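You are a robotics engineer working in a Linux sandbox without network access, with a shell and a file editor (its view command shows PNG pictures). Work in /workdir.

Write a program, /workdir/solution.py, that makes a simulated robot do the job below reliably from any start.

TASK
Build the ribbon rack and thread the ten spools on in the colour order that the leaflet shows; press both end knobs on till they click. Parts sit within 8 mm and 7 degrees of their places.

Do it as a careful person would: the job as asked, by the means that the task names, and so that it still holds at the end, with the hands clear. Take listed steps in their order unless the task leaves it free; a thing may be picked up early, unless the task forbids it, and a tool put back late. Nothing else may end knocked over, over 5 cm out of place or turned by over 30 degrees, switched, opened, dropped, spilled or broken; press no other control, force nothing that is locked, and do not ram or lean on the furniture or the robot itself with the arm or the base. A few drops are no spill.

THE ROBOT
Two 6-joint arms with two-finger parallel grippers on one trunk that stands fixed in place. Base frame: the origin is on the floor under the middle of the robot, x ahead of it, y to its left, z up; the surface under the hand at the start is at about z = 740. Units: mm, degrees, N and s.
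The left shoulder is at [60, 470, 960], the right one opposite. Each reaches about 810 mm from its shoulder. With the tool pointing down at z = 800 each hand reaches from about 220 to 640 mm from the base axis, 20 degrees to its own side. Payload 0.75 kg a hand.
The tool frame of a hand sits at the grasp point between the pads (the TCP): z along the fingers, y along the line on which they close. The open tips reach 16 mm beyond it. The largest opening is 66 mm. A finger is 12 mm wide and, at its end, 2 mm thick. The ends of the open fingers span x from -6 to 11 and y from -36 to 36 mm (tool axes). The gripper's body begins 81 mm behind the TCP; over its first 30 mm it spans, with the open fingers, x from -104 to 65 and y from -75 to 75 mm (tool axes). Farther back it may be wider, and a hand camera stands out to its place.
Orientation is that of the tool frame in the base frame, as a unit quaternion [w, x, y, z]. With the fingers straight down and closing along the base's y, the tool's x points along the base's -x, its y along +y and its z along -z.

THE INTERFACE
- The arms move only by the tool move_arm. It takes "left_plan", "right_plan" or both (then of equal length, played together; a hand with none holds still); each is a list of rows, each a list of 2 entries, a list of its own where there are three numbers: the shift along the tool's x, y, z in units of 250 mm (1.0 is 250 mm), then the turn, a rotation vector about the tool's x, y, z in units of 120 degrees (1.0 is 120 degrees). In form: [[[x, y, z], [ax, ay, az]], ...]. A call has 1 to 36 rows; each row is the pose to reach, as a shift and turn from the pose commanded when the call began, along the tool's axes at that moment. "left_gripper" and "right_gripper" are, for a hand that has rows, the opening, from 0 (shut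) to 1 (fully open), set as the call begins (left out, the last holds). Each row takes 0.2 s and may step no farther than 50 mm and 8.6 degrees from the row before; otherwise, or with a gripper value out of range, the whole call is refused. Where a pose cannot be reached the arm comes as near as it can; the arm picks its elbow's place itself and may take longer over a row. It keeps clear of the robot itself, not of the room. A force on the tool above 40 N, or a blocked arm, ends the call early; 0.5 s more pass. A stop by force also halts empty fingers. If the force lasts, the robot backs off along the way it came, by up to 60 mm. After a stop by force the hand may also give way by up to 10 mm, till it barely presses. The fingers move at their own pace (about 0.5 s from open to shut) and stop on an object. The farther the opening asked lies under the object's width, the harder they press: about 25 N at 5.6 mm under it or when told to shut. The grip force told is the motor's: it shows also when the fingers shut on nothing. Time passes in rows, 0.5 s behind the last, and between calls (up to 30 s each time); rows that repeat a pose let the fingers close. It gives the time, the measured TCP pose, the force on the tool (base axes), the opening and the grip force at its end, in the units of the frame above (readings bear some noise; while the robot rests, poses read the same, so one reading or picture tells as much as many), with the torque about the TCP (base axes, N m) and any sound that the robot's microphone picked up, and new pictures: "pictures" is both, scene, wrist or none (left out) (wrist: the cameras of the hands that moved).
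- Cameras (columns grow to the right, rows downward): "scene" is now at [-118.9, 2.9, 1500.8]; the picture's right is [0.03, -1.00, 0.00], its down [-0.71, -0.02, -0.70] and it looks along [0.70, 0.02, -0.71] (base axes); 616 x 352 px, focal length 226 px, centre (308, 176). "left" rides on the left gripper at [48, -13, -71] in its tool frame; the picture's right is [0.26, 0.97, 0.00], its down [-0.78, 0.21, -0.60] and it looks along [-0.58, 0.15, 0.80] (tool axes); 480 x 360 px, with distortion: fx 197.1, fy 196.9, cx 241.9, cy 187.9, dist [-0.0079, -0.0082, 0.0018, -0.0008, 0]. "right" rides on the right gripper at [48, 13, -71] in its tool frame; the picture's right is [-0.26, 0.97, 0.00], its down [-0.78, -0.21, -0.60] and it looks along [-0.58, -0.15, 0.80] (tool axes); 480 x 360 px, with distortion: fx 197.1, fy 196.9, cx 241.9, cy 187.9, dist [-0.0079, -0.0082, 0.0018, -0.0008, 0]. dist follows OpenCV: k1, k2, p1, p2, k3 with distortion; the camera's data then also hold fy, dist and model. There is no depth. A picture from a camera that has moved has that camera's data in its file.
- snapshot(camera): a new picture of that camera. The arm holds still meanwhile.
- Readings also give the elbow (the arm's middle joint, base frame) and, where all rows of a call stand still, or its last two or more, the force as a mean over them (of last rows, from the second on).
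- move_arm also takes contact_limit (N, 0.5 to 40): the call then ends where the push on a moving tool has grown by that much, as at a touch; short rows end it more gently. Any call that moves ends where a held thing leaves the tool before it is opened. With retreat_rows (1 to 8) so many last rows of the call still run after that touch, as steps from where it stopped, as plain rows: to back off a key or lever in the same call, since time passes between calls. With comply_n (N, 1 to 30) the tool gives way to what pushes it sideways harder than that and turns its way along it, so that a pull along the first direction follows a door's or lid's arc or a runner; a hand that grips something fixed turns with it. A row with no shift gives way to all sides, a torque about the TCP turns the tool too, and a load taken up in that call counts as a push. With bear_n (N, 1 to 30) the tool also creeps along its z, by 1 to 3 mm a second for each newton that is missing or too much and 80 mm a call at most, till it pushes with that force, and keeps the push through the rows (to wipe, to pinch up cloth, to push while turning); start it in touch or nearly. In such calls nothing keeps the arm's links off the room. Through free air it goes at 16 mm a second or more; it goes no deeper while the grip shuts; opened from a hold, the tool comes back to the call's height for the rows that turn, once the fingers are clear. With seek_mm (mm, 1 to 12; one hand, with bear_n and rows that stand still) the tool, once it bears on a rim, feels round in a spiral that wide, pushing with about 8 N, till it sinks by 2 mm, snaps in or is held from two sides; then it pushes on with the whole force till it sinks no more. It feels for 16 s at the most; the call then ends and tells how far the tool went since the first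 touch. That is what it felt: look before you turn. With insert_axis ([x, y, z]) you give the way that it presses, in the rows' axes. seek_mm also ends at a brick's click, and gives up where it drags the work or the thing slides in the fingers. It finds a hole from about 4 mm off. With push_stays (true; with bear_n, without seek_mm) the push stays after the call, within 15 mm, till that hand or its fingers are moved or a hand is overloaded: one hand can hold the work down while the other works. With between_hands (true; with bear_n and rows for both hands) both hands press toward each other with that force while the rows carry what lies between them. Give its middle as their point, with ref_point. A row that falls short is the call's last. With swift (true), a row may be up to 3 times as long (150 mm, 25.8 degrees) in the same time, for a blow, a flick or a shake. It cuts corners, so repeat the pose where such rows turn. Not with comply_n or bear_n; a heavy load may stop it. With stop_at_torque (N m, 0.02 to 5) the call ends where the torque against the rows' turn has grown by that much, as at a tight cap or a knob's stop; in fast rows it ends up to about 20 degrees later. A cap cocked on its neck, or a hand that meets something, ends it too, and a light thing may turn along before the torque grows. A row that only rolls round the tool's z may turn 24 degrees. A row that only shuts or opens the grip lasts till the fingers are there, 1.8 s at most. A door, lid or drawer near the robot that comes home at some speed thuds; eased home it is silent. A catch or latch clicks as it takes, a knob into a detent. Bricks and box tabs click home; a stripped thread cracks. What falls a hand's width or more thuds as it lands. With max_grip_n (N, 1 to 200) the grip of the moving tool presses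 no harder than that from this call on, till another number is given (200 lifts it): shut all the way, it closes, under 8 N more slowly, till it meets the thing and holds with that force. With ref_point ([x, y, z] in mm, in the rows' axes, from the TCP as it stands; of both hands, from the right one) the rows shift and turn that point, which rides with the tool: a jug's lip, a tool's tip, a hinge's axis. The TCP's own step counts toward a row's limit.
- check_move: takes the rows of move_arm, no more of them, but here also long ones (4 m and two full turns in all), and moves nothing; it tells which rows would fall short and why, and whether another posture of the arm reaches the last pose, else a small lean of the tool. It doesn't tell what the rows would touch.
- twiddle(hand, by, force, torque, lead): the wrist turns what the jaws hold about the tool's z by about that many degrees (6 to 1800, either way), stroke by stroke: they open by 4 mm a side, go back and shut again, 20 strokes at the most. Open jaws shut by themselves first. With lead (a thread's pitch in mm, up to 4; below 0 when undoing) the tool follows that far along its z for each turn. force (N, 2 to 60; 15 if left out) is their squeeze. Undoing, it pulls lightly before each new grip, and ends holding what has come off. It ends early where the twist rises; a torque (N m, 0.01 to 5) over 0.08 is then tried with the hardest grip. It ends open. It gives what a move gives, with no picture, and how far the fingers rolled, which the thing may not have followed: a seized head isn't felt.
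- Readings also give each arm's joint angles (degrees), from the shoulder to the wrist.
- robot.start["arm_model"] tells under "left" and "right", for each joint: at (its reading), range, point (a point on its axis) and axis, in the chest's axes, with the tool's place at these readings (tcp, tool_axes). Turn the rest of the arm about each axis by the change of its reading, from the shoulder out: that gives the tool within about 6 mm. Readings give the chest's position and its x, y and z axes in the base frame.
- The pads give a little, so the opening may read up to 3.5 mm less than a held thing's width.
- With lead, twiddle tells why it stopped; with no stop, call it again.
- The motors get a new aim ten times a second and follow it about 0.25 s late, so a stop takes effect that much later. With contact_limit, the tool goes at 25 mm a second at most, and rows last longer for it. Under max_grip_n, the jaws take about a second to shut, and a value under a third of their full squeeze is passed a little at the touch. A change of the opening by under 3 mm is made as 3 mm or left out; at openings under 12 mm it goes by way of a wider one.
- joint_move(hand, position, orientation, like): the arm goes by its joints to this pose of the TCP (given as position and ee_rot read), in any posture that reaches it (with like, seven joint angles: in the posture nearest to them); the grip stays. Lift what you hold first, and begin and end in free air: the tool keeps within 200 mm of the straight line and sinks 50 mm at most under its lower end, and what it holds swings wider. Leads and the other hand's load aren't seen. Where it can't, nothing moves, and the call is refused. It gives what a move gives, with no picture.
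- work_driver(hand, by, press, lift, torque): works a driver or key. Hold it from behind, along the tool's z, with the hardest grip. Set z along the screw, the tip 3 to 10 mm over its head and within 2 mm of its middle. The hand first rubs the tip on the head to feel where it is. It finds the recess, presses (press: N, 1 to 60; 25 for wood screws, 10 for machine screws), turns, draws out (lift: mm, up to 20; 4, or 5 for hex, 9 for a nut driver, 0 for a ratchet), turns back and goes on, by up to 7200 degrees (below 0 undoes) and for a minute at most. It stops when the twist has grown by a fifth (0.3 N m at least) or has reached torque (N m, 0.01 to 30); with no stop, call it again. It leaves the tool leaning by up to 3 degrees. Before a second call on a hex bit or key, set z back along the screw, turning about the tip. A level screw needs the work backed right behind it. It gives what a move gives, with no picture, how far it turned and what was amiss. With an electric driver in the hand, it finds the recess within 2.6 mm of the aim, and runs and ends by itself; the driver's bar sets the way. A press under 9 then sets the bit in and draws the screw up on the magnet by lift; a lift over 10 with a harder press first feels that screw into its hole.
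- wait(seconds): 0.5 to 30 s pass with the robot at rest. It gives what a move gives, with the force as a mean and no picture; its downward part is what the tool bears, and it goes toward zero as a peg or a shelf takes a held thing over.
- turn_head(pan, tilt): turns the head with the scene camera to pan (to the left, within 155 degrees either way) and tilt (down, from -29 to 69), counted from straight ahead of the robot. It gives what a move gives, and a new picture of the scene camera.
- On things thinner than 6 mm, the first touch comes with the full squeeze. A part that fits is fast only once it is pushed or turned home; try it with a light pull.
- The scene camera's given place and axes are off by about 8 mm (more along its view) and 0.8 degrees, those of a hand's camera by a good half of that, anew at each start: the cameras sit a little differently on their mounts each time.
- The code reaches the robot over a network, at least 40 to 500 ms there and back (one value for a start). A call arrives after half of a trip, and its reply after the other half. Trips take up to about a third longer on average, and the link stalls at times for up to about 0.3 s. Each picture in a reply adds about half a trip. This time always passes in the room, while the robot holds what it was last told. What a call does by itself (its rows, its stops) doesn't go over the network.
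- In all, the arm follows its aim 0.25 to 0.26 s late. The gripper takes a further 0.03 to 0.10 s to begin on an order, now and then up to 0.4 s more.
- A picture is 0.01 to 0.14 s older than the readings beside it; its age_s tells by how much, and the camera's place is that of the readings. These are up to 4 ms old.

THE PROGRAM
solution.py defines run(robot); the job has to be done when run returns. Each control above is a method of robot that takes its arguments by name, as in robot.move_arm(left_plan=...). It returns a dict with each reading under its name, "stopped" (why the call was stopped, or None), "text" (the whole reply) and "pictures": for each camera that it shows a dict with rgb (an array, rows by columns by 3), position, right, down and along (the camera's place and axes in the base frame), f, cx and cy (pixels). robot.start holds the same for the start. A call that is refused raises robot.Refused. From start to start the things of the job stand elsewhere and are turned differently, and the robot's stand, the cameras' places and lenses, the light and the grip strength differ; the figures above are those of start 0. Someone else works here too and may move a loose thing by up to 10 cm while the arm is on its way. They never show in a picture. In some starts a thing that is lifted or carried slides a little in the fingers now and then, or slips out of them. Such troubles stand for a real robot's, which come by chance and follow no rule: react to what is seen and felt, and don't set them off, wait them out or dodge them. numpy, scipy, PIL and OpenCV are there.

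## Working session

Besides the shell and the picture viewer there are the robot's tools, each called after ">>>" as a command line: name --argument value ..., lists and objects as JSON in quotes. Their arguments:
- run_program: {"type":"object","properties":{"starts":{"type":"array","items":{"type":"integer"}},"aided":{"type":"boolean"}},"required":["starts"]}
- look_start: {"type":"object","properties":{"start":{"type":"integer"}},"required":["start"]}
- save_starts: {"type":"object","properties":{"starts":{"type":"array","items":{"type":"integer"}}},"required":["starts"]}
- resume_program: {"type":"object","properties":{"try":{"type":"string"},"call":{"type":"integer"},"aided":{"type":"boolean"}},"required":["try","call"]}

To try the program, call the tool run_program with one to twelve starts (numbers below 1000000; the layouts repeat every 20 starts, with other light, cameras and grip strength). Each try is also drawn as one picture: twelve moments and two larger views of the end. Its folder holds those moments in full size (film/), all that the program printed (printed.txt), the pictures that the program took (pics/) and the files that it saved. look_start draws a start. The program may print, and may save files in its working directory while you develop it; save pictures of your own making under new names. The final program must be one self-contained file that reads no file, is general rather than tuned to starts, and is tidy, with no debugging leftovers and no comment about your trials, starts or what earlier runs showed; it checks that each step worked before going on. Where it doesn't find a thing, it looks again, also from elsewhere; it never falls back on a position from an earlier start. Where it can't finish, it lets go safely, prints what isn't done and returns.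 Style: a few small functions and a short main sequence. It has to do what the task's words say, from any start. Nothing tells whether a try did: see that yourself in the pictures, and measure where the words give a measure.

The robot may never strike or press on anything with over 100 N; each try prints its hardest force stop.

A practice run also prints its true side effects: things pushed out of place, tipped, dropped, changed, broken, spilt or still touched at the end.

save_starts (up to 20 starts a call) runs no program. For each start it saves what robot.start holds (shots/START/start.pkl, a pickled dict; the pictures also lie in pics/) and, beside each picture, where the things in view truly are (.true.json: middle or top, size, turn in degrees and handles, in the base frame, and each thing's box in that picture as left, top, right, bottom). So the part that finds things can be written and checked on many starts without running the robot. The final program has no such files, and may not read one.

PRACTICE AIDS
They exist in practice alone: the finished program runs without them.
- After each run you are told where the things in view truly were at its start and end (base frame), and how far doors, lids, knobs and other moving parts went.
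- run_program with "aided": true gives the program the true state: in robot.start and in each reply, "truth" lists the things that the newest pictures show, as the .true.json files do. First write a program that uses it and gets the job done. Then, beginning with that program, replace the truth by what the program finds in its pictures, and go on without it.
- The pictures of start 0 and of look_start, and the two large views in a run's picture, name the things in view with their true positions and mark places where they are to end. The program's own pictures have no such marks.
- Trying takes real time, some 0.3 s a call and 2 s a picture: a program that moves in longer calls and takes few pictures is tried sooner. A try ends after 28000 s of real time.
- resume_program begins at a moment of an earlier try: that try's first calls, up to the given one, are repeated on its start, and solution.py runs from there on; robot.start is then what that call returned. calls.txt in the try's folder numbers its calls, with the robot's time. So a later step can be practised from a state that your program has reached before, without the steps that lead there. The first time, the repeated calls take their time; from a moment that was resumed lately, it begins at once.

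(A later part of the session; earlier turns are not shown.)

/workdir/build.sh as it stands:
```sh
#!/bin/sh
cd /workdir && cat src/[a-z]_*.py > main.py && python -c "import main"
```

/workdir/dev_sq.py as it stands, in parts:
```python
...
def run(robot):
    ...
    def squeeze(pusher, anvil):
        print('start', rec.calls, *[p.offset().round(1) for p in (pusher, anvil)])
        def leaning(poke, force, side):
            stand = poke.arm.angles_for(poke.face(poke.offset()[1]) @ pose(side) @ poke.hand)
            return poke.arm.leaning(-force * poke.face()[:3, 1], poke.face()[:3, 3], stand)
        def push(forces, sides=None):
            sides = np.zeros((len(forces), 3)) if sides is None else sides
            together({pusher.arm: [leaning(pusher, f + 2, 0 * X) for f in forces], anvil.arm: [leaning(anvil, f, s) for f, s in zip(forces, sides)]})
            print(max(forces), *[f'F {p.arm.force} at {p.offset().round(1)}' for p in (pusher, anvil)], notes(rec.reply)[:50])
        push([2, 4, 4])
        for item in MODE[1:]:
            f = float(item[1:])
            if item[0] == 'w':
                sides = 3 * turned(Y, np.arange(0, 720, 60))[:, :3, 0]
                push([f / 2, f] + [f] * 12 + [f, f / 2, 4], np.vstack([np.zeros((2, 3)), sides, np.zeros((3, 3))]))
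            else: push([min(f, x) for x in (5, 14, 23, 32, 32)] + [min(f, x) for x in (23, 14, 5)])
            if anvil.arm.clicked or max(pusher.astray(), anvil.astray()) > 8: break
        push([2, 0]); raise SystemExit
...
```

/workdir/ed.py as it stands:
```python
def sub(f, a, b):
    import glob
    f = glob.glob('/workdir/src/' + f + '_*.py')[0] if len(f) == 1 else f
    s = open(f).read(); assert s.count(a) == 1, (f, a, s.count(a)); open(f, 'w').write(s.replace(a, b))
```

```bash
cd /workdir && cat src/d_arm.py
```

```text
# ---------------------------------------------------------------- the arms

UPPER_ARM, FOREARM, WRIST = np.array([59.55, 0, 299.95]), 300, 199.75
JOINT_AXES = np.array([Z, Y, Y, X, Y, X])
LINKS = [np.eye(4), np.eye(4), pose(UPPER_ARM, -90 * Y), np.eye(4), pose(FOREARM * X), np.eye(4)]
TOOL = pose(WRIST * X, 90 * Y)
LOWEST, HIGHEST = np.array([(-100, -50, 22, -168, 12, -168), (100, 68.5, 150, 168, 115, 168)])
LEVERS = np.array([9, 9, 6, 2.5, 3.5, 1.5])  # about how many mm a degree of each joint counts for
STIFFNESS = np.array([1.35, 4.5, 5, 1.1, 1.2, 1.2])  # N m a degree
FOREARM_SHAPES = [box("hand", (-50, 345), around(0, 45), around(0, 45), None)]
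OPEN = 66


class Failure(Exception):
    """A step did not work out."""


def chain(angles):
    """The frames of the six joints and of the tool, seen from the shoulder."""
    frames, T = [], np.eye(4)
    for link, axis, turn in zip(LINKS, JOINT_AXES, np.moveaxis(angles, -1, 0)):
        T = T @ link @ turned(axis, turn)
        frames.append(T)
    return frames + [T @ TOOL]


def joint_angles(T):
    """The inverse of chain, elbow up and wrist bent forward. Too far a pose gets a straight elbow."""
    T = T @ inv(TOOL)
    x, y, z = np.moveaxis(T[..., :3, 3], -1, 0)
    upper, offset = norm(UPPER_ARM), np.arctan2(*UPPER_ARM[::2])
    span = np.minimum(norm(T[..., :3, 3], axis=-1), upper + FOREARM - 1e-6)
    rise = np.arccos(np.clip((upper ** 2 + span ** 2 - FOREARM ** 2) / (2 * upper * span), -1, 1))
    bend = np.arccos(np.clip((span ** 2 - upper ** 2 - FOREARM ** 2) / (2 * upper * FOREARM), -1, 1))
    arm = np.degrees([np.arctan2(y, x), np.arctan2(np.hypot(x, y), z) - rise - offset, bend + offset])
    W = inv(turned(Z, arm[0]) @ turned(Y, arm[1] + arm[2] - 90)) @ T
    wrist = [np.arctan2(W[..., 1, 0], -W[..., 2, 0]), np.arccos(np.clip(W[..., 0, 0], -1, 1)),
             np.arctan2(W[..., 0, 1], W[..., 0, 2])]
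    return np.moveaxis(np.concatenate([arm, np.degrees(wrist)]), 0, -1)


def strain(angles):
    """0 for an easy posture, growing toward the joints' limits and infinite beyond them."""
    room = np.minimum(angles - LOWEST, HIGHEST - angles)
    return np.where(room.min(-1) < 0, np.inf, (np.maximum(1 - room / (10, 10, 27, 30, 22, 24), 0) ** 2).sum(-1))


def between(A, B, count):
    """Poses on the straight way from A to B, without A."""
    return A @ stepped(np.linspace(0, 1, count + 1)[1:, None] * gap(B, A))


def friction(angles, direction):
    """How far each joint's command is expected to lie ahead of the joint, while it moves one way."""
    load = norm(chain(angles)[4][..., :2, 3], axis=-1, keepdims=True) / 400 - 1
    return ((0, -.95, -.4, 0, 0, 0) + load * (0, -.75, -.4, 0, 0, 0)
            + direction * ((.3, .65, .4, .15, .15, .22) + load * (.1, .75, .3, 0, 0, 0)))


class Joints(Frame):
    """The tool where the joints place it. The filter corrects the joints' zeros."""

    def __init__(self, name, parent):
        super().__init__(name, parent)
        self.angles, self.zeros = np.zeros((2, 6))

    def twists(self):
        frames = self.parent.pose @ self.frames
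        return np.transpose([twists(T)[:, 3:] @ axis for T, axis in zip(frames, JOINT_AXES)])

    def correct(self, step):
        self.zeros = self.zeros + step
        self.frames = np.array(chain(self.angles + self.zeros))
        self.local = self.frames[-1]


class Arm:
    """One arm: its frames in the belief, and moves that make up for the friction of its joints."""
    PLAY = spread(.7, .25)

    def __init__(self, robot, side, belief):
        self.robot, self.side, self.belief = robot, side, belief
        model, chest = robot.start["arm_model"][side], np.array(robot.start["chest position"])
        self.origin = pose(chest + model["point"][1])
        self.shoulder = belief.add(Frame(side + " shoulder", None, self.origin), spread(4, .3))
        self.joints = belief.add(Joints(side + " joints", self.shoulder), (1, 1, 1, 2.5, 3, 4))
        self.tool = belief.add(Frame(side + " hand", self.joints), self.PLAY)
        mount = inv(self.read_pose(robot.start)) @ camera_pose(robot.start["pictures"][side])
        self.camera = belief.add(Camera(side + " camera", self.tool, mount), spread(2, .45))
        self.other = self.held = self.dropped = self.width = None
        self.learned, self.direction, self.moved = np.zeros((3, 6)), np.zeros(6, int), np.zeros(6, bool)
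        self.clicked = False
        self.read(robot.start)
        self.command = self.aim = self.angles

    @property
    def angles(self):
        return self.joints.angles

    def read_pose(self, reply):
        turn = Rotation.from_quat(np.roll(reply[self.side + "_ee_rot"], -1)).as_rotvec(degrees=True)
        return pose(reply[self.side + "_position"], turn)

    def read(self, reply):
        angles = joint_angles(inv(self.origin) @ self.read_pose(reply))
        keep = np.exp(-norm((angles - self.angles) * LEVERS) / 300 - .005)
        self.tool.correct((keep - 1) * gap(self.tool.local, np.eye(4)))
        self.belief.loosen(self.tool, self.PLAY * np.sqrt(1 - keep ** 2), keep)
        self.joints.angles = angles
        self.joints.correct(0)
        self.opening, self.force = reply[self.side + "_opening"], np.array(reply[self.side + "_contact_force"])
        self.tool.shapes, self.shot = hand_shapes(round(self.opening)), reply["pictures"].get(self.side)

    def call(self, control, **arguments):
        try:
            reply = getattr(self.robot, control)(**arguments)
        except self.robot.Refused as refusal:
            raise Failure(f"the robot refused a move: {refusal}") from None
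        for arm in (self, self.other):
            arm.read(reply)
            arm.clicked |= any(sound in str(reply.get("heard")) for sound in ("snap", "click"))
        return reply

    def holds(self, width):
        return width - 5 < self.opening < width + 1.6

    def angles_for(self, T):
        """The joint readings at which the tool truly stands at T."""
        return joint_angles(inv(self.shoulder.pose) @ T @ inv(self.tool.local)) - self.joints.zeros

    def pose_at(self, angles):
        return self.shoulder.pose @ chain(angles + self.joints.zeros)[-1] @ self.tool.local

    def forearm(self):
        return Frame("forearm", self.shoulder, self.joints.frames[3], FOREARM_SHAPES)

    def synchronise(self):
        """Commands the present posture outright, so that the commanded pose is known."""
        T = self.origin @ chain(self.angles)[-1]
        self.command = self.aim = self.angles
        self.call("joint_move", hand=self.side, position=T[:3, 3].tolist(),
                  orientation=np.roll(Rotation.from_matrix(T[:3, :3]).as_quat(), 1).tolist())

    def commands(self, path):
        """The path with each joint's friction added, by the way in which that joint is moving."""
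        lag, last, commands = self.command - self.angles, self.angles, []
        self.moved = np.zeros(6, bool)
        for angles in path:
            moving = abs(angles - last) * LEVERS > .45
            self.direction = np.where(moving, np.sign(angles - last), self.direction).astype(int)
            self.moved |= moving
            ahead = friction(angles, self.direction) + self.learned[self.direction, range(6)]
            lag, last = np.where(self.moved, ahead, lag), np.where(moving, angles, last)
            commands.append(last + lag)
        return commands

    def rows(self, commands):
        """Joint commands as rows of a plan, which count from the present command."""
        steps = [gap(T, chain(self.command)[-1]) for T in chain(np.array(commands))[-1]]
        return {self.side + "_plan": [[(step[:3] / 250).tolist(), (step[3:] / 120).tolist()] for step in steps]}

    def done(self, reply, command):
        """Whether a call went to its end. If not, the robot now holds the measured posture."""
        complete = not reply["stopped"] and "out of reach" not in reply["text"]
        self.command = command if complete else self.angles
        return complete

    def send(self, commands, opening=None, look=False):
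        """Plays joint commands, with more rows between them where the steps are long."""
        rows = [self.command]
        for command in commands:
            step = gap(chain(command)[-1], chain(rows[-1])[-1])
            rows += list(np.linspace(rows[-1], command, int(max(norm(step[:3]) / 46, norm(step[3:]) / 8)) + 2)[1:])
        options = {} if opening is None else {self.side + "_gripper": float(np.clip(opening / OPEN, 0, 1))}
        for first in range(1, len(rows), 36):
            some = rows[first:first + 36]
            if look and first + 36 >= len(rows):
                options["pictures"] = "wrist"
            reply = self.call("move_arm", **self.rows(some), **options)
            complete = self.done(reply, some[-1])
            if self.held and (self.opening < self.width / 2 or "left the tool" in str(reply["stopped"])):
                self.dropped, self.held = self.held, None
                raise Failure(f"the {self.dropped.name} slipped out of the fingers")
            if not complete:
                return False
        return True

    def follow(self, path, free=True, **options):
        """Goes along postures. In free air, it learns the friction from where it ends."""
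        self.aim = path[-1]
        arrived = self.send(self.commands(path), **options)
        if arrived and free:
            surprise = np.clip(self.aim - self.angles, -.7, .7) * self.moved
            self.learned[self.direction, range(6)] += (.4, .4, .4, .25, .25, .25) * surprise
        return arrived

    def settle(self, tolerance=1., point=np.zeros(3)):
        """Corrects what the last move left over, until a point of the tool's frame is where it should be."""
        for _ in range(3):
            miss = gap(chain(self.angles)[-1] @ pose(point), chain(self.aim)[-1] @ pose(point))
            if max(norm(miss[:3]), 1.2 * norm(miss[3:])) < tolerance or not self.follow([self.aim]):
                break

    def leaning(self, force, point, angles, moving=False):
        """The command for a force that the tool exerts at a world point, in a given posture.
        Unless the joints are to be moving, their friction helps them to hold still."""
        moves = self.joints.twists()
        lean = np.degrees(force @ (moves[:3] + np.cross(moves[3:].T, point).T)) / 1000 / STIFFNESS
        self.direction[:], self.aim = 0, angles
        return angles + lean + friction(angles, moving * np.tanh(lean / .3)) + self.learned[1:].mean(0)

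    def press(self, force, point):
        goal = self.leaning(force, point, self.angles, moving=True)
        return self.send(np.linspace(self.command, goal, 5)[[1, 2, 3, 4, 4, 4]])

    def relax(self):
        """Takes all push off the joints."""
        return self.send(np.linspace(self.command, self.leaning(0 * X, 0 * X, self.angles), 5)[1:])

    def line(self, T, pace=25):
        """The postures of a straight move to T, at `pace` mm a row."""
        step = gap(T, self.tool.pose)
        return self.angles_for(between(self.tool.pose, T, int(max(norm(step[:3]), 4 * norm(step[3:])) / pace) + 1))

    def glide(self, postures, pace=40):
        """The postures of a move by the joints through some postures, eased at both ends."""
        corners = np.array([self.angles, *postures])
        way = np.r_[0, np.cumsum(norm(np.diff(corners, axis=0) * np.maximum(LEVERS, 4.5), axis=1) + 1e-6)]
        share = np.linspace(0, 1, int(1.3 * way[-1] / pace) + 2)[1:]
        along = way[-1] * (share - .1 * np.sin(2 * np.pi * share))
        return np.transpose([np.interp(along, way, joint) for joint in corners.T])


def together(commands):
    """Plays joint commands of both arms in one call."""
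    first, second = commands
    reply = first.call("move_arm", **first.rows(commands[first]), **second.rows(commands[second]))
    for arm in commands:
        arm.done(reply, commands[arm][-1])
```

```bash
cd /workdir && cat src/f_bench.py src/g_handling.py
```

```text
# ---------------------------------------------------------------- the bench

FLAT = spread((1, 1, .02), (.02, .02, .4))  # the doubt about a thing that may have slid a little
SLIP = spread((4, .15, 4), (.3, 4, .3))  # the same about a thing that slid between the fingers
HOVER = 70
PARKED = np.array([0, -15, 105, 0, 85, 0.])
OVERVIEW = [(-100, -270, 0), (60, -250, 0), (-130, -60, 0), (-100, 150, 0), (60, 120, 0)]


def back(mm):
    return pose(-mm * Z)


def best(cost):
    if not np.isfinite(cost).any():
        raise Failure("no hand reaches there")
    return np.unravel_index(cost.argmin(), cost.shape) if cost.ndim > 1 else cost.argmin()


class Bench:
    """The robot, the kit and what is known about them."""

    def __init__(self, robot):
        self.robot, self.belief, self.pictures, self.pushed, self.done = robot, Belief(), [], False, set()
        self.head = self.belief.add(Camera("head camera", None), spread(0, 0))
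        self.arms = [Arm(robot, side, self.belief) for side in ("left", "right")]
        self.left, self.right = self.arms
        self.left.other, self.right.other = self.right, self.left
        self.kit = Part("kit", None, pose((0, 0, TABLE_HEIGHT + MAT_THICKNESS)), kit_shapes() + base_shapes())
        self.belief.add(self.kit, spread(0, 0)).shapes = kit_shapes()
        self.base = Part("base", self.kit, np.eye(4), base_shapes())
        self.room = Frame("room", self.kit, shapes=room_shapes())
        self.upright, self.tie = make_upright(self.kit), make_tie(self.kit)
        self.rods = [Rod(self.kit, side, self.upright) for side in HOLES]
        self.parts = [self.base, self.upright, self.tie]
        self.parts += [part for rod in self.rods for part in (rod, rod.knob, *rod.spools)]
        for part in self.parts:
            self.belief.add(part, spread(1, (1, .01, 1)))
        for rod in self.rods:
            self.belief.add(rod.hole, spread((.15, 0, .2), (.4, 0, .6)))
        self.belief.loosen(self.base, FLAT, keep=0)
        self.upright.shapes = self.tie.shapes = ()

    def at(self, *place):
        """A point of the kit's frame in the world."""
        return (self.kit.pose @ (*place, 1))[:3]

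    # Seeing

    def jumps(self, camera):
        """The parts that may have moved at a stroke: each with how far and along which axes,
        and with the share of its edges under which that is to be suspected."""
        held = [(arm.held, SLIP, arm.tool.pose, .72) for arm in self.arms
                if arm.held and not (arm.held in self.rods and camera is arm.camera)]
        return held + [(self.base, 4 * FLAT, self.base.pose @ pose(-60 * Y), .72 if self.pushed else .35)]

    def observe(self, shot, camera):
        """Updates the belief from a picture. Where a part fits it badly, a jump of that part is tried."""
        picture, parts = Picture(shot, camera), [part for part in self.parts if part.shapes]
        fit = Fit(self.belief, picture).run(self.kit, parts)
        if fit.searched:
            fits = [fit] + [Fit(self.belief, picture).run(self.kit, parts) for _ in range(3)]
            fit = max(fits, key=lambda fit: fit.tally(self.kit)[1])
        for part, doubt, axes, suspect in self.jumps(camera):
            due, found = fit.tally(part)
            if due >= 12 and found < suspect * due:
                before = self.belief.cov.copy()
                self.belief.loosen(part, doubt, axes=axes)
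                trial = Fit(self.belief, picture).run(self.kit, parts)
                now_due, now_found = trial.tally(part)
                if now_found > max(found + 4, max(found / due + .15, .55) * now_due):
                    fit = trial
                else:
                    self.belief.cov = before
        fit.apply()
        self.pushed &= self.base not in fit.present
        if self.kit in fit.present:
            camera.casts, from_kit = picture.casts, inv(self.kit.pose)
            picture.camera = Camera(camera.name, self.kit, from_kit @ picture.pose)
            picture.hands = [Frame("hand", self.kit, from_kit @ arm.tool.pose, arm.tool.shapes) for arm in self.arms]
            self.pictures = self.pictures[-4:] + [picture]
        return fit

    def look(self, arm):
        if not arm.shot:
            arm.send([arm.command], look=True)
        shot, arm.shot = arm.shot, None
        if arm.held:
            self.belief.loosen(arm.held, SLIP / 12, axes=arm.tool.pose)
        return self.observe(shot, arm.camera)

    def find_kit(self):
        """Finds the mat with its base in a picture of the head's camera."""
        shot = self.robot.turn_head(pan=0, tilt=55)["pictures"]["scene"]
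        self.belief.put(self.head, camera_pose(shot), spread((7, 7, 12), .8))
        evidence = Evidence(Picture(shot, self.head), self.kit, [arm.tool for arm in self.arms])
        grid = np.array(list(itertools.product(range(350, 750, 20), range(-200, 500, 20), [self.kit.pose[2, 3]])))
        poses = np.concatenate([pose(grid, yaw * Z) for yaw in (-12, 0, 12)])
        self.belief.put(self.kit, poses[evidence.colour(poses)[0].argmax()], spread((10, 10, 2), (.2, .2, 5)))
        return self.observe(shot, self.head)

    def view(self, arm, target, distance, unlike, room=20, subject=None):
        """Takes a picture of a point from about this far, along a line unlike some others, which it adds to them."""
        sight = unit(arm.camera.local[:3, :3] @ (0, -.25, 1))
        turns = np.array(list(itertools.product(range(0, 360, 20), range(-60, 51, 10), range(-40, 41, 20), (1, 1.35, 1.8))))
        poses = turned(Z, turns[:, 0]) @ turned(Y, 180 + turns[:, 1]) @ turned(X, turns[:, 2])
        poses = pose(target) @ poses @ pose(-arm.camera.local[:3, 3] - distance * turns[:, 3:] * sight)
        lines, angles = poses[:, :3, :3] @ sight, arm.angles_for(poses)
        cost = (angle(lines, -Z) / 45) ** 2 + 2 * np.log(turns[:, 3]) + norm(angles - arm.angles, axis=1) / 250
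        cost += sum(2 * np.exp(-(angle(lines, line) / 30) ** 2) for line in unlike)
        cost += 2 * (render(self.obstacles(arm, [subject]), target, -lines)[0] < distance)
        few = np.argsort(cost + strain(angles))[:500]
        k = few[best(cost[few] + self.cost(arm, poses[few], OPEN, margin=room))]
        unlike.append(lines[k])
        self.travel(arm, angles[k], opening=None if arm.held else OPEN, look=True)
        return self.look(arm)

    def nearer(self, point):
        """The arm that is better placed to look at a point."""
        return min(self.arms, key=lambda arm: norm(arm.origin[:3, 3] - point) + 150 * bool(arm.held))

    def scan(self, spots):
        """Takes pictures of some points from well above whatever may stand there."""
        lines = []
        for spot in spots:
            arm = self.nearer(spot)
            self.park(arm.other)
            self.view(arm, spot, 300, lines, room=90)

    def sees(self, part, arm):
        """Whether a part shows where it is believed to be, in one of two close views."""
        lines = []
        return any(part in self.view(arm, part.middle(), 170, lines, subject=part).present for _ in range(2))

    def locate(self, part, middle, radius):
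        """The likeliest pose of a part that lies near a point, and what the latest pictures say for it."""
        others = [body for body in [self.kit] + self.parts if body.shapes and not body.rides_on(part)]
        evidences = [Evidence(picture, part, others + picture.hands) for picture in self.pictures]
        places = middle + RANDOM.uniform(-radius, radius, (4000 + 100 * radius, 3))
        kit = placed(inv(self.kit.pose), places)
        places[:, 2] = self.at(0, 0, 0)[2] - MAT_THICKNESS * ~within(kit, MAT)
        places[:, 2] += BASE_TOP * (self.base in others) * within(placed(inv(self.base.pose), places), BASE)
        poses = []
        for rest in part.rests:
            lift = -placed(pose(turn=rest), part.corners)[:, 2].min()
            poses.append(pose(places + lift * Z, np.outer(RANDOM.uniform(0, 360, len(places)), Z)) @ pose(turn=rest))
        poses = np.concatenate(poses)
        for count, every, jitter in ((4000, 23, 4), (600, 7, 2.5), (150, 3, 1.5), (150, 1, 1), (150, 1, .5)):
            poses = poses[np.argsort(-merit(evidences, poses, every))[:count]]
            steps = RANDOM.normal(size=(3, count, 6)) * spread(jitter, (jitter / 5, jitter / 5, jitter))
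            shaken = pose(poses[:, :3, 3] + steps[..., :3], steps[..., 3:]) @ pose(-poses[:, :3, 3]) @ poses
            poses = np.concatenate([poses, *shaken])
        merits = merit(evidences, poses)
        return poses[merits.argmax()], merits.max()

    def lose(self, part):
        """Notes that a part is no longer where it was."""
        part.shapes, self.pictures = (), []

    def examine(self, part, T):
        """Takes a closer look at a part that seems to lie at T, to tell how it lies. Tells whether it is there."""
        part.shapes = part.model
        self.belief.put(part, T, spread(3, 3))
        arm, lines = self.nearer(part.middle()), [-Z]
        self.park(arm.other)
        if len(part.rests) > 1:
            for _ in range(3):
                self.view(arm, part.middle(), 180, lines, 30, part)
            self.belief.put(part, self.locate(part, part.pose[:3, 3], 15)[0], spread(2, 3))
        return self.sees(part, arm)

    def find(self, part):
        """Looks for a lost part around where it was, then all over the mat.
        A part of the rack that is found nowhere else is taken to be in the rack after all."""
        parent, local, middle = part.parent, part.local, np.r_[part.middle()[:2], self.at(0, 0, 10)[2]]
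        self.belief.attach(part, self.kit)
        everywhere = [self.at(*spot) for spot in OVERVIEW]
        for spots, radius in (([] if self.pictures else [middle] * 2, 170), ([middle] * 3, 170), (everywhere, 450)):
            self.scan(spots)
            T, score = self.locate(part, middle, radius) if self.pictures else (None, 0)
            if score > .2 and self.examine(part, T):
                self.done.discard(part.name)
                return
            part.shapes = ()
        part.parent, part.shapes = parent, () if parent is self.kit else part.model
        self.belief.put(part, parent.pose @ local, spread((.3, 3, .3), .3))
        raise Failure(f"the {part.name} is nowhere to be seen")

    def confirm(self, part):
        """Makes sure of where a part is. Tells whether that took no further move."""
        arm = next((arm for arm in self.arms if arm.shot), self.nearer(part.middle()))
        if part in self.look(arm).present:
            return True
        if part.parent is self.kit:
            self.belief.loosen(part, 4 * FLAT, axes=pose(part.middle()))
        else:
            self.belief.loosen(part, spread(12 * Y, 0))
        if part in self.look(arm).present:
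            return True
        if not self.sees(part, arm):
            self.lose(part)
            raise Failure(f"the {part.name} is not where it should be")
        return False

    def touched(self):
        """Allows for the rack having been pushed a little."""
        self.pushed = True
        self.belief.loosen(self.base, FLAT, axes=self.base.pose @ pose(-60 * Y))
        self.belief.loosen(self.kit, FLAT / 4)
        if self.upright.parent is self.base:
            self.belief.loosen(self.upright, spread(0, .3 * X))
        if self.tie.parent is self.upright:
            self.belief.loosen(self.tie, spread((.3, 1.5, .5), (1, .3, 1.5)))

    # Moving

    def obstacles(self, arm, ignore=()):
        bodies = [body for body in self.belief.bodies() if body not in (arm.tool, arm.held, *ignore)]
        return [self.room] + bodies + [arm.other.forearm()] * (arm.other.tool in bodies)

    def cost(self, arm, poses, opening=None, ignore=(), margin=0):
        """How bad each tool pose is for the joints and for the hand's room; infinite where it can't be."""
        cost = strain(arm.angles_for(poses))
        good = np.isfinite(cost)
        points = hand_points(round(arm.opening if opening is None else opening))
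        cost[good] += crowding(clearance(self.obstacles(arm, ignore), poses[good], points, 25 + margin) - margin)
        return cost

    def travel(self, arm, goal, **options):
        """Moves to a posture by the joints, over whatever is in the way."""
        points = hand_points(round(max(arm.opening, options.get("opening") or 0)))
        if arm.held:
            points = np.vstack([points, placed(arm.held.local, arm.held.skin[0])])
        start, up = arm.angles, np.array([0, -1, 0, 0, 0, 0])
        routes = [[start + first * up, goal + last * up, goal]
                  for first, last in itertools.product((0, 6, 14, 28), repeat=2)]
        routes += [[np.r_[start[0], PARKED[1:3], start[3:]], np.r_[goal[0], PARKED[1:3], goal[3:]], goal + 10 * up, goal]]
        costs = []
        for route in routes:
            path = arm.glide(route, 20)
            room = clearance(self.obstacles(arm), arm.pose_at(path), points)
            wanted, needed = (np.minimum(room[0] + rate * norm((path - start) * LEVERS, axis=1),
                                         room[-1] + rate * norm((path - goal) * LEVERS, axis=1)) for rate in (.3, .07))
            costs.append(len(path) + 8 * np.maximum(np.minimum(wanted, 20) - room, 0).max()
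                         + 1e4 * (room < np.minimum(needed - 1, 4)).any())
            if costs[-1] == len(path) and len(costs) == 1:
                break
        if min(costs) > 1e4:
            raise Failure("no free way")
        if not arm.follow(arm.glide(routes[np.argmin(costs)]), **options):
            raise Failure("the arm was stopped on its way")

    def back_off(self, arm):
        """Takes a hand out of a tight place by the freest of a few straight moves."""
        ways = [back(HOVER), inv(arm.tool.pose) @ pose(HOVER * Z) @ arm.tool.pose]
        paths = [between(arm.tool.pose, arm.tool.pose @ way, 7) for way in ways]
        rooms = [clearance(self.obstacles(arm), path, hand_points(round(arm.opening))).sum()
                 - 100 * np.isinf(strain(arm.angles_for(path))).sum() for path in paths]
        if min(rooms) < 7 * 25:
            arm.follow(arm.angles_for(paths[np.argmax(rooms)]), free=False)

    def park(self, arm):
        if abs(arm.angles - PARKED).max() > 3:
            self.travel(arm, PARKED)

    def slide(self, arm, T, pace=15, **options):
        """Moves the tool straight to a pose through free air."""
        if not arm.follow(arm.line(T, pace), **options):
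            raise Failure("the arm was stopped on its way")


# ---------------------------------------------------------------- picking and handing over

HANDOVER = 4  # what a handover costs beside a poor posture or a tight fit
SPARE = 16  # how much wider than a part the fingers are before they shut on it


def leaning_cost(tools):
    return (angle(tools[..., :3, 2], -Z) / 70) ** 4


def askew(stances):
    """The cost of each stance of a part for leaning away from the first one."""
    return 150 * (1 - abs(stances[:, :3, 1] @ stances[0, :3, 1]))


def grip_costs(bench, arm, part, goals, spare, ignore):
    """The cost of each grip (columns) in each stance of a part (rows), over some goals.
    A goal is a pose in all its stances. At the last goal the hand also has to come or go."""
    tools = [stances[:, None] @ part.grips for stances in goals]
    cost = leaning_cost(tools[-1]) + askew(goals[-1])[:, None]
    for T, weight in [(T, 1 / len(tools)) for T in tools] + [(tools[-1] @ back(mm), .3) for mm in (HOVER / 2, HOVER)]:
        cost[cost > 8] = np.inf
        for width in np.unique(part.widths):
            good = np.isfinite(cost) & (part.widths == width)
            cost[good] += weight * bench.cost(arm, T[good], min(width + spare, OPEN), ignore)
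    return cost


def placing_costs(bench, arm, part, goals):
    """What each grip costs for bringing a part to some goals."""
    cost = grip_costs(bench, arm, part, goals, 10, [part, arm.other.tool]).min(0) if goals else np.inf
    return part.costs + np.minimum(cost, 3 * HANDOVER)


def second_grips(part, hold, width, costs):
    """The cost of each stance and grip while another hand has the part by `hold`."""
    cost = np.tile(np.where(costs < costs.min() + 3, costs, np.inf), (len(part.symmetries), 1))
    holds = part.symmetries[:, None] @ part.grips
    cost[angle(holds[..., :3, 2], hold[:3, 2]) < 60] = np.inf
    first = [Frame("hand", None, hold, hand_shapes(round(opening))) for opening in (width, width + 10)]
    for mm, own in itertools.product((0, 20), np.unique(part.widths)):
        good = np.isfinite(cost) & (part.widths == own)
        for opening, hand in ((min(own + SPARE, OPEN), first[0]), (own, first[1])):
            cost[good] += crowding(clearance([hand], holds[good] @ back(mm), hand_points(round(opening))) - 4) / 2
    return cost


def choose(bench, part, goals, spare):
    """The hand, its pose on the part and the part's width there that best suit picking and placing."""
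    placing = {arm: placing_costs(bench, arm, part, goals) for arm in bench.arms}
    options, stances = [], part.pose @ part.symmetries
    for arm in bench.arms:
        take = grip_costs(bench, arm, part, [pose(40 * Z) @ stances, stances], spare, [arm.other.tool])
        holds = part.symmetries[take.argmin(0)] @ part.grips
        options += zip(take.min(0) + placing[arm], take.min(0) + part.costs, itertools.repeat(arm), holds, part.widths)
    totals, takes = np.transpose([option[:2] for option in options])
    for k in np.argsort(takes)[:16]:
        arm, hold, width = options[k][2:]
        if takes[k] + HANDOVER + placing[arm.other].min() < totals.min():
            totals[k] = min(totals[k], takes[k] + HANDOVER + second_grips(part, hold, width, placing[arm.other]).min())
    return options[best(totals)][2:]


def grasp(bench, arm, part, hold, width, spare=SPARE):
    """Shuts the fingers on a part, coming from the place above its grip."""
    bench.slide(arm, part.pose @ hold @ back(22), opening=width + spare, look=True)
    bench.look(arm)
    bench.slide(arm, part.pose @ hold @ back(4), 10)
    arm.settle(2)
    bench.slide(arm, part.pose @ hold, 5)
    arm.settle(1.3)
    arm.send([arm.command] * 3, opening=0)
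    if not arm.holds(width):
        arm.send([arm.command] * 3, opening=width + spare)
        bench.belief.loosen(part, spread(3, 5))
        part.costs = part.costs + RANDOM.uniform(0, 1, len(part.costs))  # so that other grips get their turn
        raise Failure(f"the fingers missed the {part.name}")
    bench.belief.attach(part, arm.tool)
    bench.belief.loosen(part, spread((.7, 1, .7), (.8, .7, .8)), axes=arm.tool.pose)
    arm.held, arm.width = part, width


def let_go(bench, arm):
    """Opens the fingers and draws the hand back."""
    arm.held = None
    arm.send([arm.command] * 2, opening=arm.width + 14)
    bench.slide(arm, arm.tool.pose @ back(HOVER), look=True)


def witness(bench, arm):
    """Lets the other hand look at the held part from the side, where a slip shows best."""
    bench.belief.loosen(arm.held, SLIP, axes=arm.tool.pose)
    edgewise = (arm.tool.pose @ ROLLS[::2])[:, :3, 0]
    bench.view(arm.other, arm.held.middle(), 210, list(edgewise), 35, arm.held)
    bench.park(arm.other)


def watch(bench, arm):
    """Looks at the held part. A hand's own camera hardly tells the tilt of a rod, so a doubtful one is witnessed."""
    due, found = bench.look(arm).tally(arm.held)
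    if arm.held in bench.rods and found <= .55 * due:
        witness(bench, arm)


def pick(bench, part, goals):
    for arm in bench.arms:
        if arm.held:
            put_down(bench, arm)
    try:
        spare = SPARE
        arm, hold, width = choose(bench, part, goals, spare)
    except Failure:
        spare = SPARE / 2
        arm, hold, width = choose(bench, part, goals, spare)
    bench.park(arm.other)
    hover = hold @ back(HOVER)
    bench.travel(arm, arm.angles_for(part.pose @ hover), opening=OPEN, look=True)
    if not bench.confirm(part):
        bench.travel(arm, arm.angles_for(part.pose @ hover))
    grasp(bench, arm, part, hold, width, spare)
    bench.slide(arm, pose(45 * Z) @ arm.tool.pose, 10, look=True)
    watch(bench, arm)
    return arm


def meeting(bench, giver, holds, costs):
    """The pose of the held part at which the other hand best takes it, and which of some holds it uses."""
    taker, part = giver.other, giver.held
    places = np.array(list(itertools.product((300, 370, 440), (-60, 0, 60), (900, 950))))
    poses = pose(np.resize(places, (5400, 3)), Rotation.random(5400, random_state=0).as_rotvec(degrees=True))
    tools = {giver: poses @ inv(part.local) + 0 * holds[:, None], taker: poses @ holds[:, None]}
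    stations = [(arm, T @ back(mm)) for arm, T in tools.items() for mm in (0, HOVER)]
    cost = costs[:, None] + sum(strain(arm.angles_for(T)) + leaning_cost(T) / 8 for arm, T in stations) / 2
    few = np.unravel_index(np.argsort(cost, axis=None)[:200], cost.shape)
    k = best(cost[few] + sum(bench.cost(arm, T[few], OPEN, [part, arm.other.tool], 10) for arm, T in stations))
    return poses[few[1][k]], few[0][k]


def hand_over(bench, giver, goals):
    """Passes the held part to the other hand, by the grip that is best for bringing it to some goals."""
    taker, part = giver.other, giver.held
    placing = placing_costs(bench, taker, part, goals)
    if goals and placing.min() >= 3 * HANDOVER:  # only the giver can place it, so it has to come back
        first = placing_costs(bench, giver, part, goals)
        placing = part.costs / 3 + [second_grips(part, *grip, first).min() for grip in zip(part.grips, part.widths)]
    cost = second_grips(part, inv(part.local), giver.width, placing)
    stances, grips = np.unravel_index(np.argsort(cost, axis=None)[:12], cost.shape)
    holds = part.symmetries[stances] @ part.grips[grips]
    T, k = meeting(bench, giver, holds, cost[stances, grips])
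    bench.park(taker)
    bench.travel(giver, giver.angles_for(tool_for(giver, T)), look=True)
    bench.look(giver)
    bench.travel(taker, taker.angles_for(part.pose @ holds[k] @ back(HOVER)), opening=OPEN, look=True)
    bench.look(taker)
    grasp(bench, taker, part, holds[k], part.widths[grips[k]])
    let_go(bench, giver)
    bench.belief.loosen(part, SLIP / 3, axes=taker.tool.pose)
    bench.park(giver)
    bench.look(taker)
    return taker


def tool_for(arm, T):
    """Where the tool has to be for its part to be at T."""
    return T @ inv(arm.held.local)


def stance_costs(bench, arm, goals):
    """What it costs to bring the held part to some goals, in each of their stances."""
    tools = [tool_for(arm, stances) for stances in goals]
    cost = sum(bench.cost(arm, T, arm.width + 7, [arm.other.tool]) for T in tools) / len(tools)
    cost += .3 * bench.cost(arm, tools[-1] @ back(HOVER), arm.width + 10, [arm.other.tool])
    return cost + leaning_cost(tools[-1]) + askew(goals[-1])


def bring(bench, part, goals):
    """Brings a part to the first of some goals, in a hand that can take it on through the others."""
    arm = next((arm for arm in bench.arms if arm.held is part), None) or pick(bench, part, goals)
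    cost = stance_costs(bench, arm, goals)
    for _ in range(2):
        if cost.min() > HANDOVER and cost.min() > HANDOVER + placing_costs(bench, arm.other, part, goals).min():
            arm = hand_over(bench, arm, goals)
            cost = stance_costs(bench, arm, goals)
    bench.park(arm.other)
    bench.travel(arm, arm.angles_for(tool_for(arm, goals[0][best(cost)])), look=True)
    watch(bench, arm)
    return arm


def put_down(bench, arm):
    """Lays the held part on a free spot of the mat."""
    part = arm.held
    stances = np.concatenate([pose(turn=rest) @ part.symmetries for rest in part.rests])
    stances = stances[np.argsort(leaning_cost(tool_for(arm, stances)))[:4]]
    corners = placed(stances, part.corners)
    stances = pose(-np.c_[corners.mean(1)[:, :2], corners[..., 2].min(1)]) @ stances
    count = 1000
    drops = RANDOM.choice((3, 8, 14), count)
    spots = np.transpose([RANDOM.uniform(low + 30, high - 30, count) for low, high in MAT] + [drops])
    poses = bench.kit.pose @ pose(spots, np.outer(RANDOM.uniform(0, 360, count), Z)) @ np.resize(stances, (count, 4, 4))
    tools = tool_for(arm, poses)
    obstacles = bench.obstacles(arm, [bench.kit])[1:] + [Frame("rails", bench.kit, shapes=bench.kit.shapes[1:])]
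    cost = drops / 3 + leaning_cost(tools) + bench.cost(arm, tools, arm.width + 14)
    cost += 2 * crowding(clearance(obstacles, pose(np.outer(2 - drops, Z)) @ poses, part.skin[0]))
    T = tools[best(cost)]
    bench.travel(arm, arm.angles_for(pose(40 * Z) @ T))
    bench.slide(arm, pose(-2 * Z) @ T, 8)
    bench.belief.attach(part, bench.kit)
    bench.belief.loosen(part, spread(3, 4))
    let_go(bench, arm)
```

```bash
cd /workdir && python - <<'E'
from ed import sub
sub('h', '''    for peak in (11, 16, 21, 26, 30):
        push(*np.interp((1, 2, 3, 3, 2, 1, 0), (0, 3), (4, peak)))
''', '''    for peak in (11, 16, 21, 26, 30, 30):
        push(*np.minimum((5, 14, 23, 32, 32, 23, 14, 5), peak))
''')
E
./build.sh && cp dev_sq.py solution.py && echo "2 p11 p16 p21 p26 p30 p30" > mode.txt; ls runs
```

```text
002_start1
003_start0
004_start0
005_start0
006_start0
007_start0
007_start20
008_start0
008_start20
009_start0
009_start15
010_start0
011_start0
012_start0
013_start0
014_start0
015_start0
016_start0
017_start0
018_start0
019_start0
020_start0
021_start0
022_start0
023_start0
024_start0
025_start0
026_start0
027_start0
028_start0
029_start0
030_start0
031_start0
031_start8
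032_start0
033_start0
033_start1
033_start17
033_start19
033_start5
033_start9
035_start0
035_start15
035_start17
035_start19
035_start5
035_start9
036_start1005
036_start1009
036_start1015
036_start1017
037_start1005
037_start1009
037_start1015
037_start1017
038_start1017
039_start1017
040_start1017
041_start1017
042_start1017
```

>>> resume_program --try "039_start1017" --call 526

```text
start 1017: the program ran to its end; ended at 1022 s after 19 calls; force stops 0; side effects: ribbon rod0 is still touched; ribbon knob1 is still touched; picture: runs/043_start1017/film.png
truly, at the start (base frame, mm): white upright middle [580.0, 201.0, 797.0], turned -90.0 degrees; headed rod middle [442.0, 54.0, 767.0], turned 0.0 degrees; blue ribbon spool middle [571.0, -155.0, 772.0], turned 0.0 degrees; purple ribbon spool middle [488.0, -211.0, 772.0], turned 0.0 degrees; pink ribbon spool middle [654.0, -155.0, 772.0], turned 0.0 degrees; grey ribbon spool middle [488.0, -99.0, 772.0], turned 0.0 degrees; black ribbon spool middle [405.0, -155.0, 772.0], turned 0.0 degrees; headed rod middle [386.0, 54.0, 767.0], turned 0.0 degrees; red ribbon spool middle [654.0, -211.0, 772.0], turned 0.0 degrees; orange ribbon spool middle [405.0, -99.0, 772.0], turned 0.0 degrees; yellow ribbon spool middle [571.0, -211.0, 772.0], turned 0.0 degrees; green ribbon spool middle [405.0, -211.0, 772.0], turned 0.0 degrees; teal ribbon spool middle [488.0, -155.0, 772.0], turned 0.0 degrees; white tie bar middle [549.0, 299.0, 765.0], turned -89.0 degrees; brown end knob middle [425.0, 280.0, 761.0], turned 0.0 degrees; brown end knob middle [425.0, 217.0, 761.0], turned 0.0 degrees
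truly, at the end (base frame, mm): white upright middle [575.0, 107.0, 805.0], turned -90.0 degrees; headed rod middle [619.0, 55.0, 823.0], turned 14.0 degrees; blue ribbon spool middle [618.0, 73.0, 821.0], turned 3.0 degrees; purple ribbon spool middle [619.0, 53.0, 820.0], turned 3.0 degrees; pink ribbon spool middle [619.0, 33.0, 819.0], turned 9.0 degrees; grey ribbon spool middle [620.0, 13.0, 819.0], turned 3.0 degrees; black ribbon spool middle [620.0, -7.0, 818.0], turned 3.0 degrees; headed rod middle [533.0, 61.0, 824.0], turned 14.0 degrees; red ribbon spool middle [532.0, 75.0, 821.0], turned 8.0 degrees; orange ribbon spool middle [533.0, 55.0, 820.0], turned 1.0 degrees; yellow ribbon spool middle [533.0, 35.0, 819.0], turned 1.0 degrees; green ribbon spool middle [533.0, 14.0, 819.0], turned 4.0 degrees; teal ribbon spool middle [533.0, -6.0, 818.0], turned 2.0 degrees; white tie bar middle [577.0, -22.0, 819.0], turned 91.0 degrees; brown end knob middle [425.0, 280.0, 761.0], turned 0.0 degrees; brown end knob middle [620.0, -36.0, 820.0], turned -1.0 degrees
start 540 [ 1.9  4.  -0. ] [-4.1 -1.9  6.4]
4 F [13.   1.4 -3.1] at [-0.5  3.3 -2.1] F [ 7.4  0.  -1.8] at [-2.6 -1.6  3.7] 
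11.0 F [-5.4  9.  -0.4] at [-2.3  2.8 -2.2] F [11.1  0.9 -3.6] at [ 0.3 -0.9 -0.1] 
16.0 F [ 8.4  4.4 -2.3] at [-2.   2.5 -2.1] F [ 9.4 -1.2 -4.6] at [ 0.8 -0.6 -1.3] 
21.0 F [-4.3  0.2 -0.3] at [-2.4  2.5 -2.3] F [-4.6 -2.6  1.2] at [ 3.5 -1.8 -1.3] heard: snap | stopped in row 5 (left hand): the ar
2 F [-1.   1.8 -4.7] at [0.1 2.3 2.9] F [ 6.8  2.5 -4.7] at [-2.4 -1.7  4.2]
```

```bash
cd /workdir && echo "3 p11 p16 p21 p26 p30 p30" > mode.txt
```

```text
(no output)
```

>>> resume_program --try "039_start1017" --call 526

```text
start 1017: the program ran to its end; ended at 1020 s after 17 calls; force stops 0; side effects: ribbon rod0 is still touched; ribbon knob1 is still touched; picture: runs/044_start1017/film.png
truly, at the start (base frame, mm): white upright middle [580.0, 201.0, 797.0], turned -90.0 degrees; headed rod middle [442.0, 54.0, 767.0], turned 0.0 degrees; blue ribbon spool middle [571.0, -155.0, 772.0], turned 0.0 degrees; purple ribbon spool middle [488.0, -211.0, 772.0], turned 0.0 degrees; pink ribbon spool middle [654.0, -155.0, 772.0], turned 0.0 degrees; grey ribbon spool middle [488.0, -99.0, 772.0], turned 0.0 degrees; black ribbon spool middle [405.0, -155.0, 772.0], turned 0.0 degrees; headed rod middle [386.0, 54.0, 767.0], turned 0.0 degrees; red ribbon spool middle [654.0, -211.0, 772.0], turned 0.0 degrees; orange ribbon spool middle [405.0, -99.0, 772.0], turned 0.0 degrees; yellow ribbon spool middle [571.0, -211.0, 772.0], turned 0.0 degrees; green ribbon spool middle [405.0, -211.0, 772.0], turned 0.0 degrees; teal ribbon spool middle [488.0, -155.0, 772.0], turned 0.0 degrees; white tie bar middle [549.0, 299.0, 765.0], turned -89.0 degrees; brown end knob middle [425.0, 280.0, 761.0], turned 0.0 degrees; brown end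 knob middle [425.0, 217.0, 761.0], turned 0.0 degrees
truly, at the end (base frame, mm): white upright middle [575.0, 107.0, 805.0], turned -90.0 degrees; headed rod middle [619.0, 53.0, 823.0], turned 14.0 degrees; blue ribbon spool middle [618.0, 71.0, 821.0], turned 3.0 degrees; purple ribbon spool middle [619.0, 51.0, 820.0], turned 3.0 degrees; pink ribbon spool middle [619.0, 31.0, 819.0], turned 9.0 degrees; grey ribbon spool middle [620.0, 11.0, 819.0], turned 3.0 degrees; black ribbon spool middle [620.0, -9.0, 818.0], turned 3.0 degrees; headed rod middle [533.0, 61.0, 824.0], turned 14.0 degrees; red ribbon spool middle [532.0, 75.0, 821.0], turned 8.0 degrees; orange ribbon spool middle [532.0, 55.0, 820.0], turned 1.0 degrees; yellow ribbon spool middle [533.0, 35.0, 819.0], turned 1.0 degrees; green ribbon spool middle [533.0, 14.0, 819.0], turned 4.0 degrees; teal ribbon spool middle [533.0, -6.0, 818.0], turned 2.0 degrees; white tie bar middle [577.0, -23.0, 819.0], turned 91.0 degrees; brown end knob middle [425.0, 280.0, 761.0], turned 0.0 degrees; brown end knob middle [620.0, -38.0, 820.0], turned -1.0 degrees
start 538 [ 1.   3.2 -0.8] [-2.5 -1.3 -0.5]
4 F [-4.   7.2 -0.8] at [-1.1  3.3 -0.7] F [ 8.8  0.5 -2.6] at [-1.1 -1.2 -1.1] 
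11.0 F [ 4.4  5.4 -1.9] at [-0.9  3.1 -1.7] F [ 3.8 -2.2 -2.5] at [-0.4 -0.9 -1.5] 
16.0 F [-1.   5.4 -0.3] at [-2.2  2.5 -1.6] F [11.5  1.8 -6.9] at [ 2.6 -0.4 -5.3] 
21.0 F [-3.6  2.  -0.6] at [-3.4  2.2 -2.1] F [-3.5 -1.7  0.5] at [ 5.4 -1.4 -6.5] heard: snap | stopped in row 5 (left hand): the ar
2 F [ 1.3  1.3 -4.8] at [0.4 1.5 3.7] F [ 0.1  0.  -5.4] at [-1.8 -0.8  4.1]
```

```bash
cd /workdir && sed -i 's/if anvil.arm.clicked or max(pusher.astray(), anvil.astray()) > 8: break/if max(pusher.astray(), anvil.astray()) > 10: break/' dev_sq.py && cp dev_sq.py solution.py && echo "4 p11 p16 p26 p30 p30 p21" > mode.txt
```

```text
(no output)
```

>>> resume_program --try "039_start1017" --call 526

```text
start 1017: the program ran to its end; ended at 1021 s after 17 calls; force stops 0; side effects: ribbon rod0 is still touched; picture: runs/045_start1017/film.png
truly, at the start (base frame, mm): white upright middle [580.0, 201.0, 797.0], turned -90.0 degrees; headed rod middle [442.0, 54.0, 767.0], turned 0.0 degrees; blue ribbon spool middle [571.0, -155.0, 772.0], turned 0.0 degrees; purple ribbon spool middle [488.0, -211.0, 772.0], turned 0.0 degrees; pink ribbon spool middle [654.0, -155.0, 772.0], turned 0.0 degrees; grey ribbon spool middle [488.0, -99.0, 772.0], turned 0.0 degrees; black ribbon spool middle [405.0, -155.0, 772.0], turned 0.0 degrees; headed rod middle [386.0, 54.0, 767.0], turned 0.0 degrees; red ribbon spool middle [654.0, -211.0, 772.0], turned 0.0 degrees; orange ribbon spool middle [405.0, -99.0, 772.0], turned 0.0 degrees; yellow ribbon spool middle [571.0, -211.0, 772.0], turned 0.0 degrees; green ribbon spool middle [405.0, -211.0, 772.0], turned 0.0 degrees; teal ribbon spool middle [488.0, -155.0, 772.0], turned 0.0 degrees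; white tie bar middle [549.0, 299.0, 765.0], turned -89.0 degrees; brown end knob middle [425.0, 280.0, 761.0], turned 0.0 degrees; brown end knob middle [425.0, 217.0, 761.0], turned 0.0 degrees
truly, at the end (base frame, mm): white upright middle [581.0, 99.0, 805.0], turned -84.0 degrees; headed rod middle [630.0, 50.0, 823.0], turned 20.0 degrees; blue ribbon spool middle [628.0, 71.0, 821.0], turned 9.0 degrees; purple ribbon spool middle [631.0, 51.0, 820.0], turned 9.0 degrees; pink ribbon spool middle [633.0, 31.0, 819.0], turned 17.0 degrees; grey ribbon spool middle [635.0, 11.0, 819.0], turned 9.0 degrees; black ribbon spool middle [638.0, -8.0, 818.0], turned 9.0 degrees; headed rod middle [544.0, 49.0, 824.0], turned 21.0 degrees; red ribbon spool middle [542.0, 63.0, 821.0], turned 15.0 degrees; orange ribbon spool middle [544.0, 43.0, 820.0], turned 8.0 degrees; yellow ribbon spool middle [548.0, 23.0, 819.0], turned 7.0 degrees; green ribbon spool middle [549.0, 3.0, 819.0], turned 11.0 degrees; teal ribbon spool middle [552.0, -17.0, 818.0], turned 9.0 degrees; white tie bar middle [597.0, -27.0, 819.0], turned 95.0 degrees; brown end knob middle [425.0, 280.0, 761.0], turned 0.0 degrees; brown end knob middle [641.0, -43.0, 819.0], turned 12.0 degrees
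start 538 [ 1.9  3.5 -0.6] [-2.4 -1.5 -0.8]
4 F [ 1.9  5.3 -0.9] at [ 0.5  3.3 -1.6] F [ 8.9  0.2 -1.9] at [-1.4 -1.4 -2. ] 
11.0 F [ 8.7  4.7 -2.3] at [-0.2  3.2 -1.7] F [ 6.1 -1.4 -2.4] at [-0.  -1.1 -3.7] 
16.0 F [-0.9  6.7 -1.8] at [-1.7  2.4 -2. ] F [15.5  3.1 -7.4] at [ 4.  -0.7 -7.8] 
26.0 F [-4.3  2.5  0.6] at [-1.9  2.4 -1.5] F [-3.8 -0.4  0.5] at [ 22.6 -25.   -5.8] stopped in row 5 (left hand): the arm was blocked 
2 F [-2.6  2.4 -4.3] at [-1.9 -3.   3.8] F [-9.9 -5.8  2.6] at [-14.1 -12.2  19.6]
```

```bash
cd /workdir && cat dev_knob.py; for r in 028 029 030; do echo "--- $r"; tail -n 25 runs/${r}_start0/printed.txt | cut -c1-220; done
```

```text
import sys; sys.path.insert(0, '/workdir')
from devtools import *
import main as m
from main import *
def run(robot):
    rec = Recorder(robot); instrument(m, rec)
    bench = restore('026_start0/ck_tie.pkl', rec)
    left, right = bench.arms
    def tips(): log('TIPS', [(rod.local @ (0, -ROD_LENGTH, 0, 1))[:3] for rod in bench.rods], 'tie', gap(bench.tie.local, np.eye(4))[:3])
    for k, pair in enumerate(COLOUR_ORDER):
        for rod, colour in zip(bench.rods, pair[::-1]):
            bench.belief.put(bench.spools[colour], bench.upright.pose @ pose((np.sign(rod.local[0, 3]) * 43, -31 - 20 * k, 65.5 - .65 * k)), spread(1, 1))
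    rod, knob = bench.rods[0], bench.knobs[0]
    seat = Seat(rod, bench.upright, (43, UPRIGHT_HALF, HOLE_HEIGHT), -Y, ROD_LENGTH, ROD_LENGTH, 2.7)
    head = pose(HEAD_LENGTH * Y); arm = left
    bench.belief.loosen(rod, spread((0, 3, 0), 0))
    poke = head @ poke_for(bench, arm, [seat.pose(20) @ head, seat.pose() @ head], [rod])[0]
    bench.travel(arm, arm.angles_for(seat.pose(25) @ poke), look=True); bench.look(arm); tips()
    bench.slide(arm, seat.pose(12) @ poke, 5, opening=0)
    m.feed(arm, seat, seat.pose(12) @ poke, 12)
    arm.press(4 * seat.direction(), (seat.pose() @ head)[:3, 3]); arm.relax()
    bench.belief.put(rod, seat.pose(), spread(0, 0)); hang(bench, rod, 1.7, .4); bench.touched()
    bench.slide(arm, pose(25 * Z) @ seat.pose(25) @ poke, 10, opening=OPEN, look=True); bench.look(arm); tips()
    checkpoint(bench, 'home')
    seat = Seat(knob, rod, (-ROD_LENGTH + 19.7 - 10.5) * Y, Y, 10.5, 19.7, 3.5)
    arm = m.insert(bench, seat, 4); log('IN', seat.error())
    m.release(bench, arm, rod, spread(1, 3)); log('DONE', seat.error()); tips()
    checkpoint(bench, 'knob')
    bench.view(left, bench.at(43, -140, 72), 150, along=(0, 0, -1)); tips()
    bench.view(left, bench.at(43, 20, 72), 150, along=(0, -.5, -1)); tips()
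    checkpoint(bench, 'seen')
--- 028
615.6 [500.7, 69.2, 881.2]
--- 029
--- 030
```

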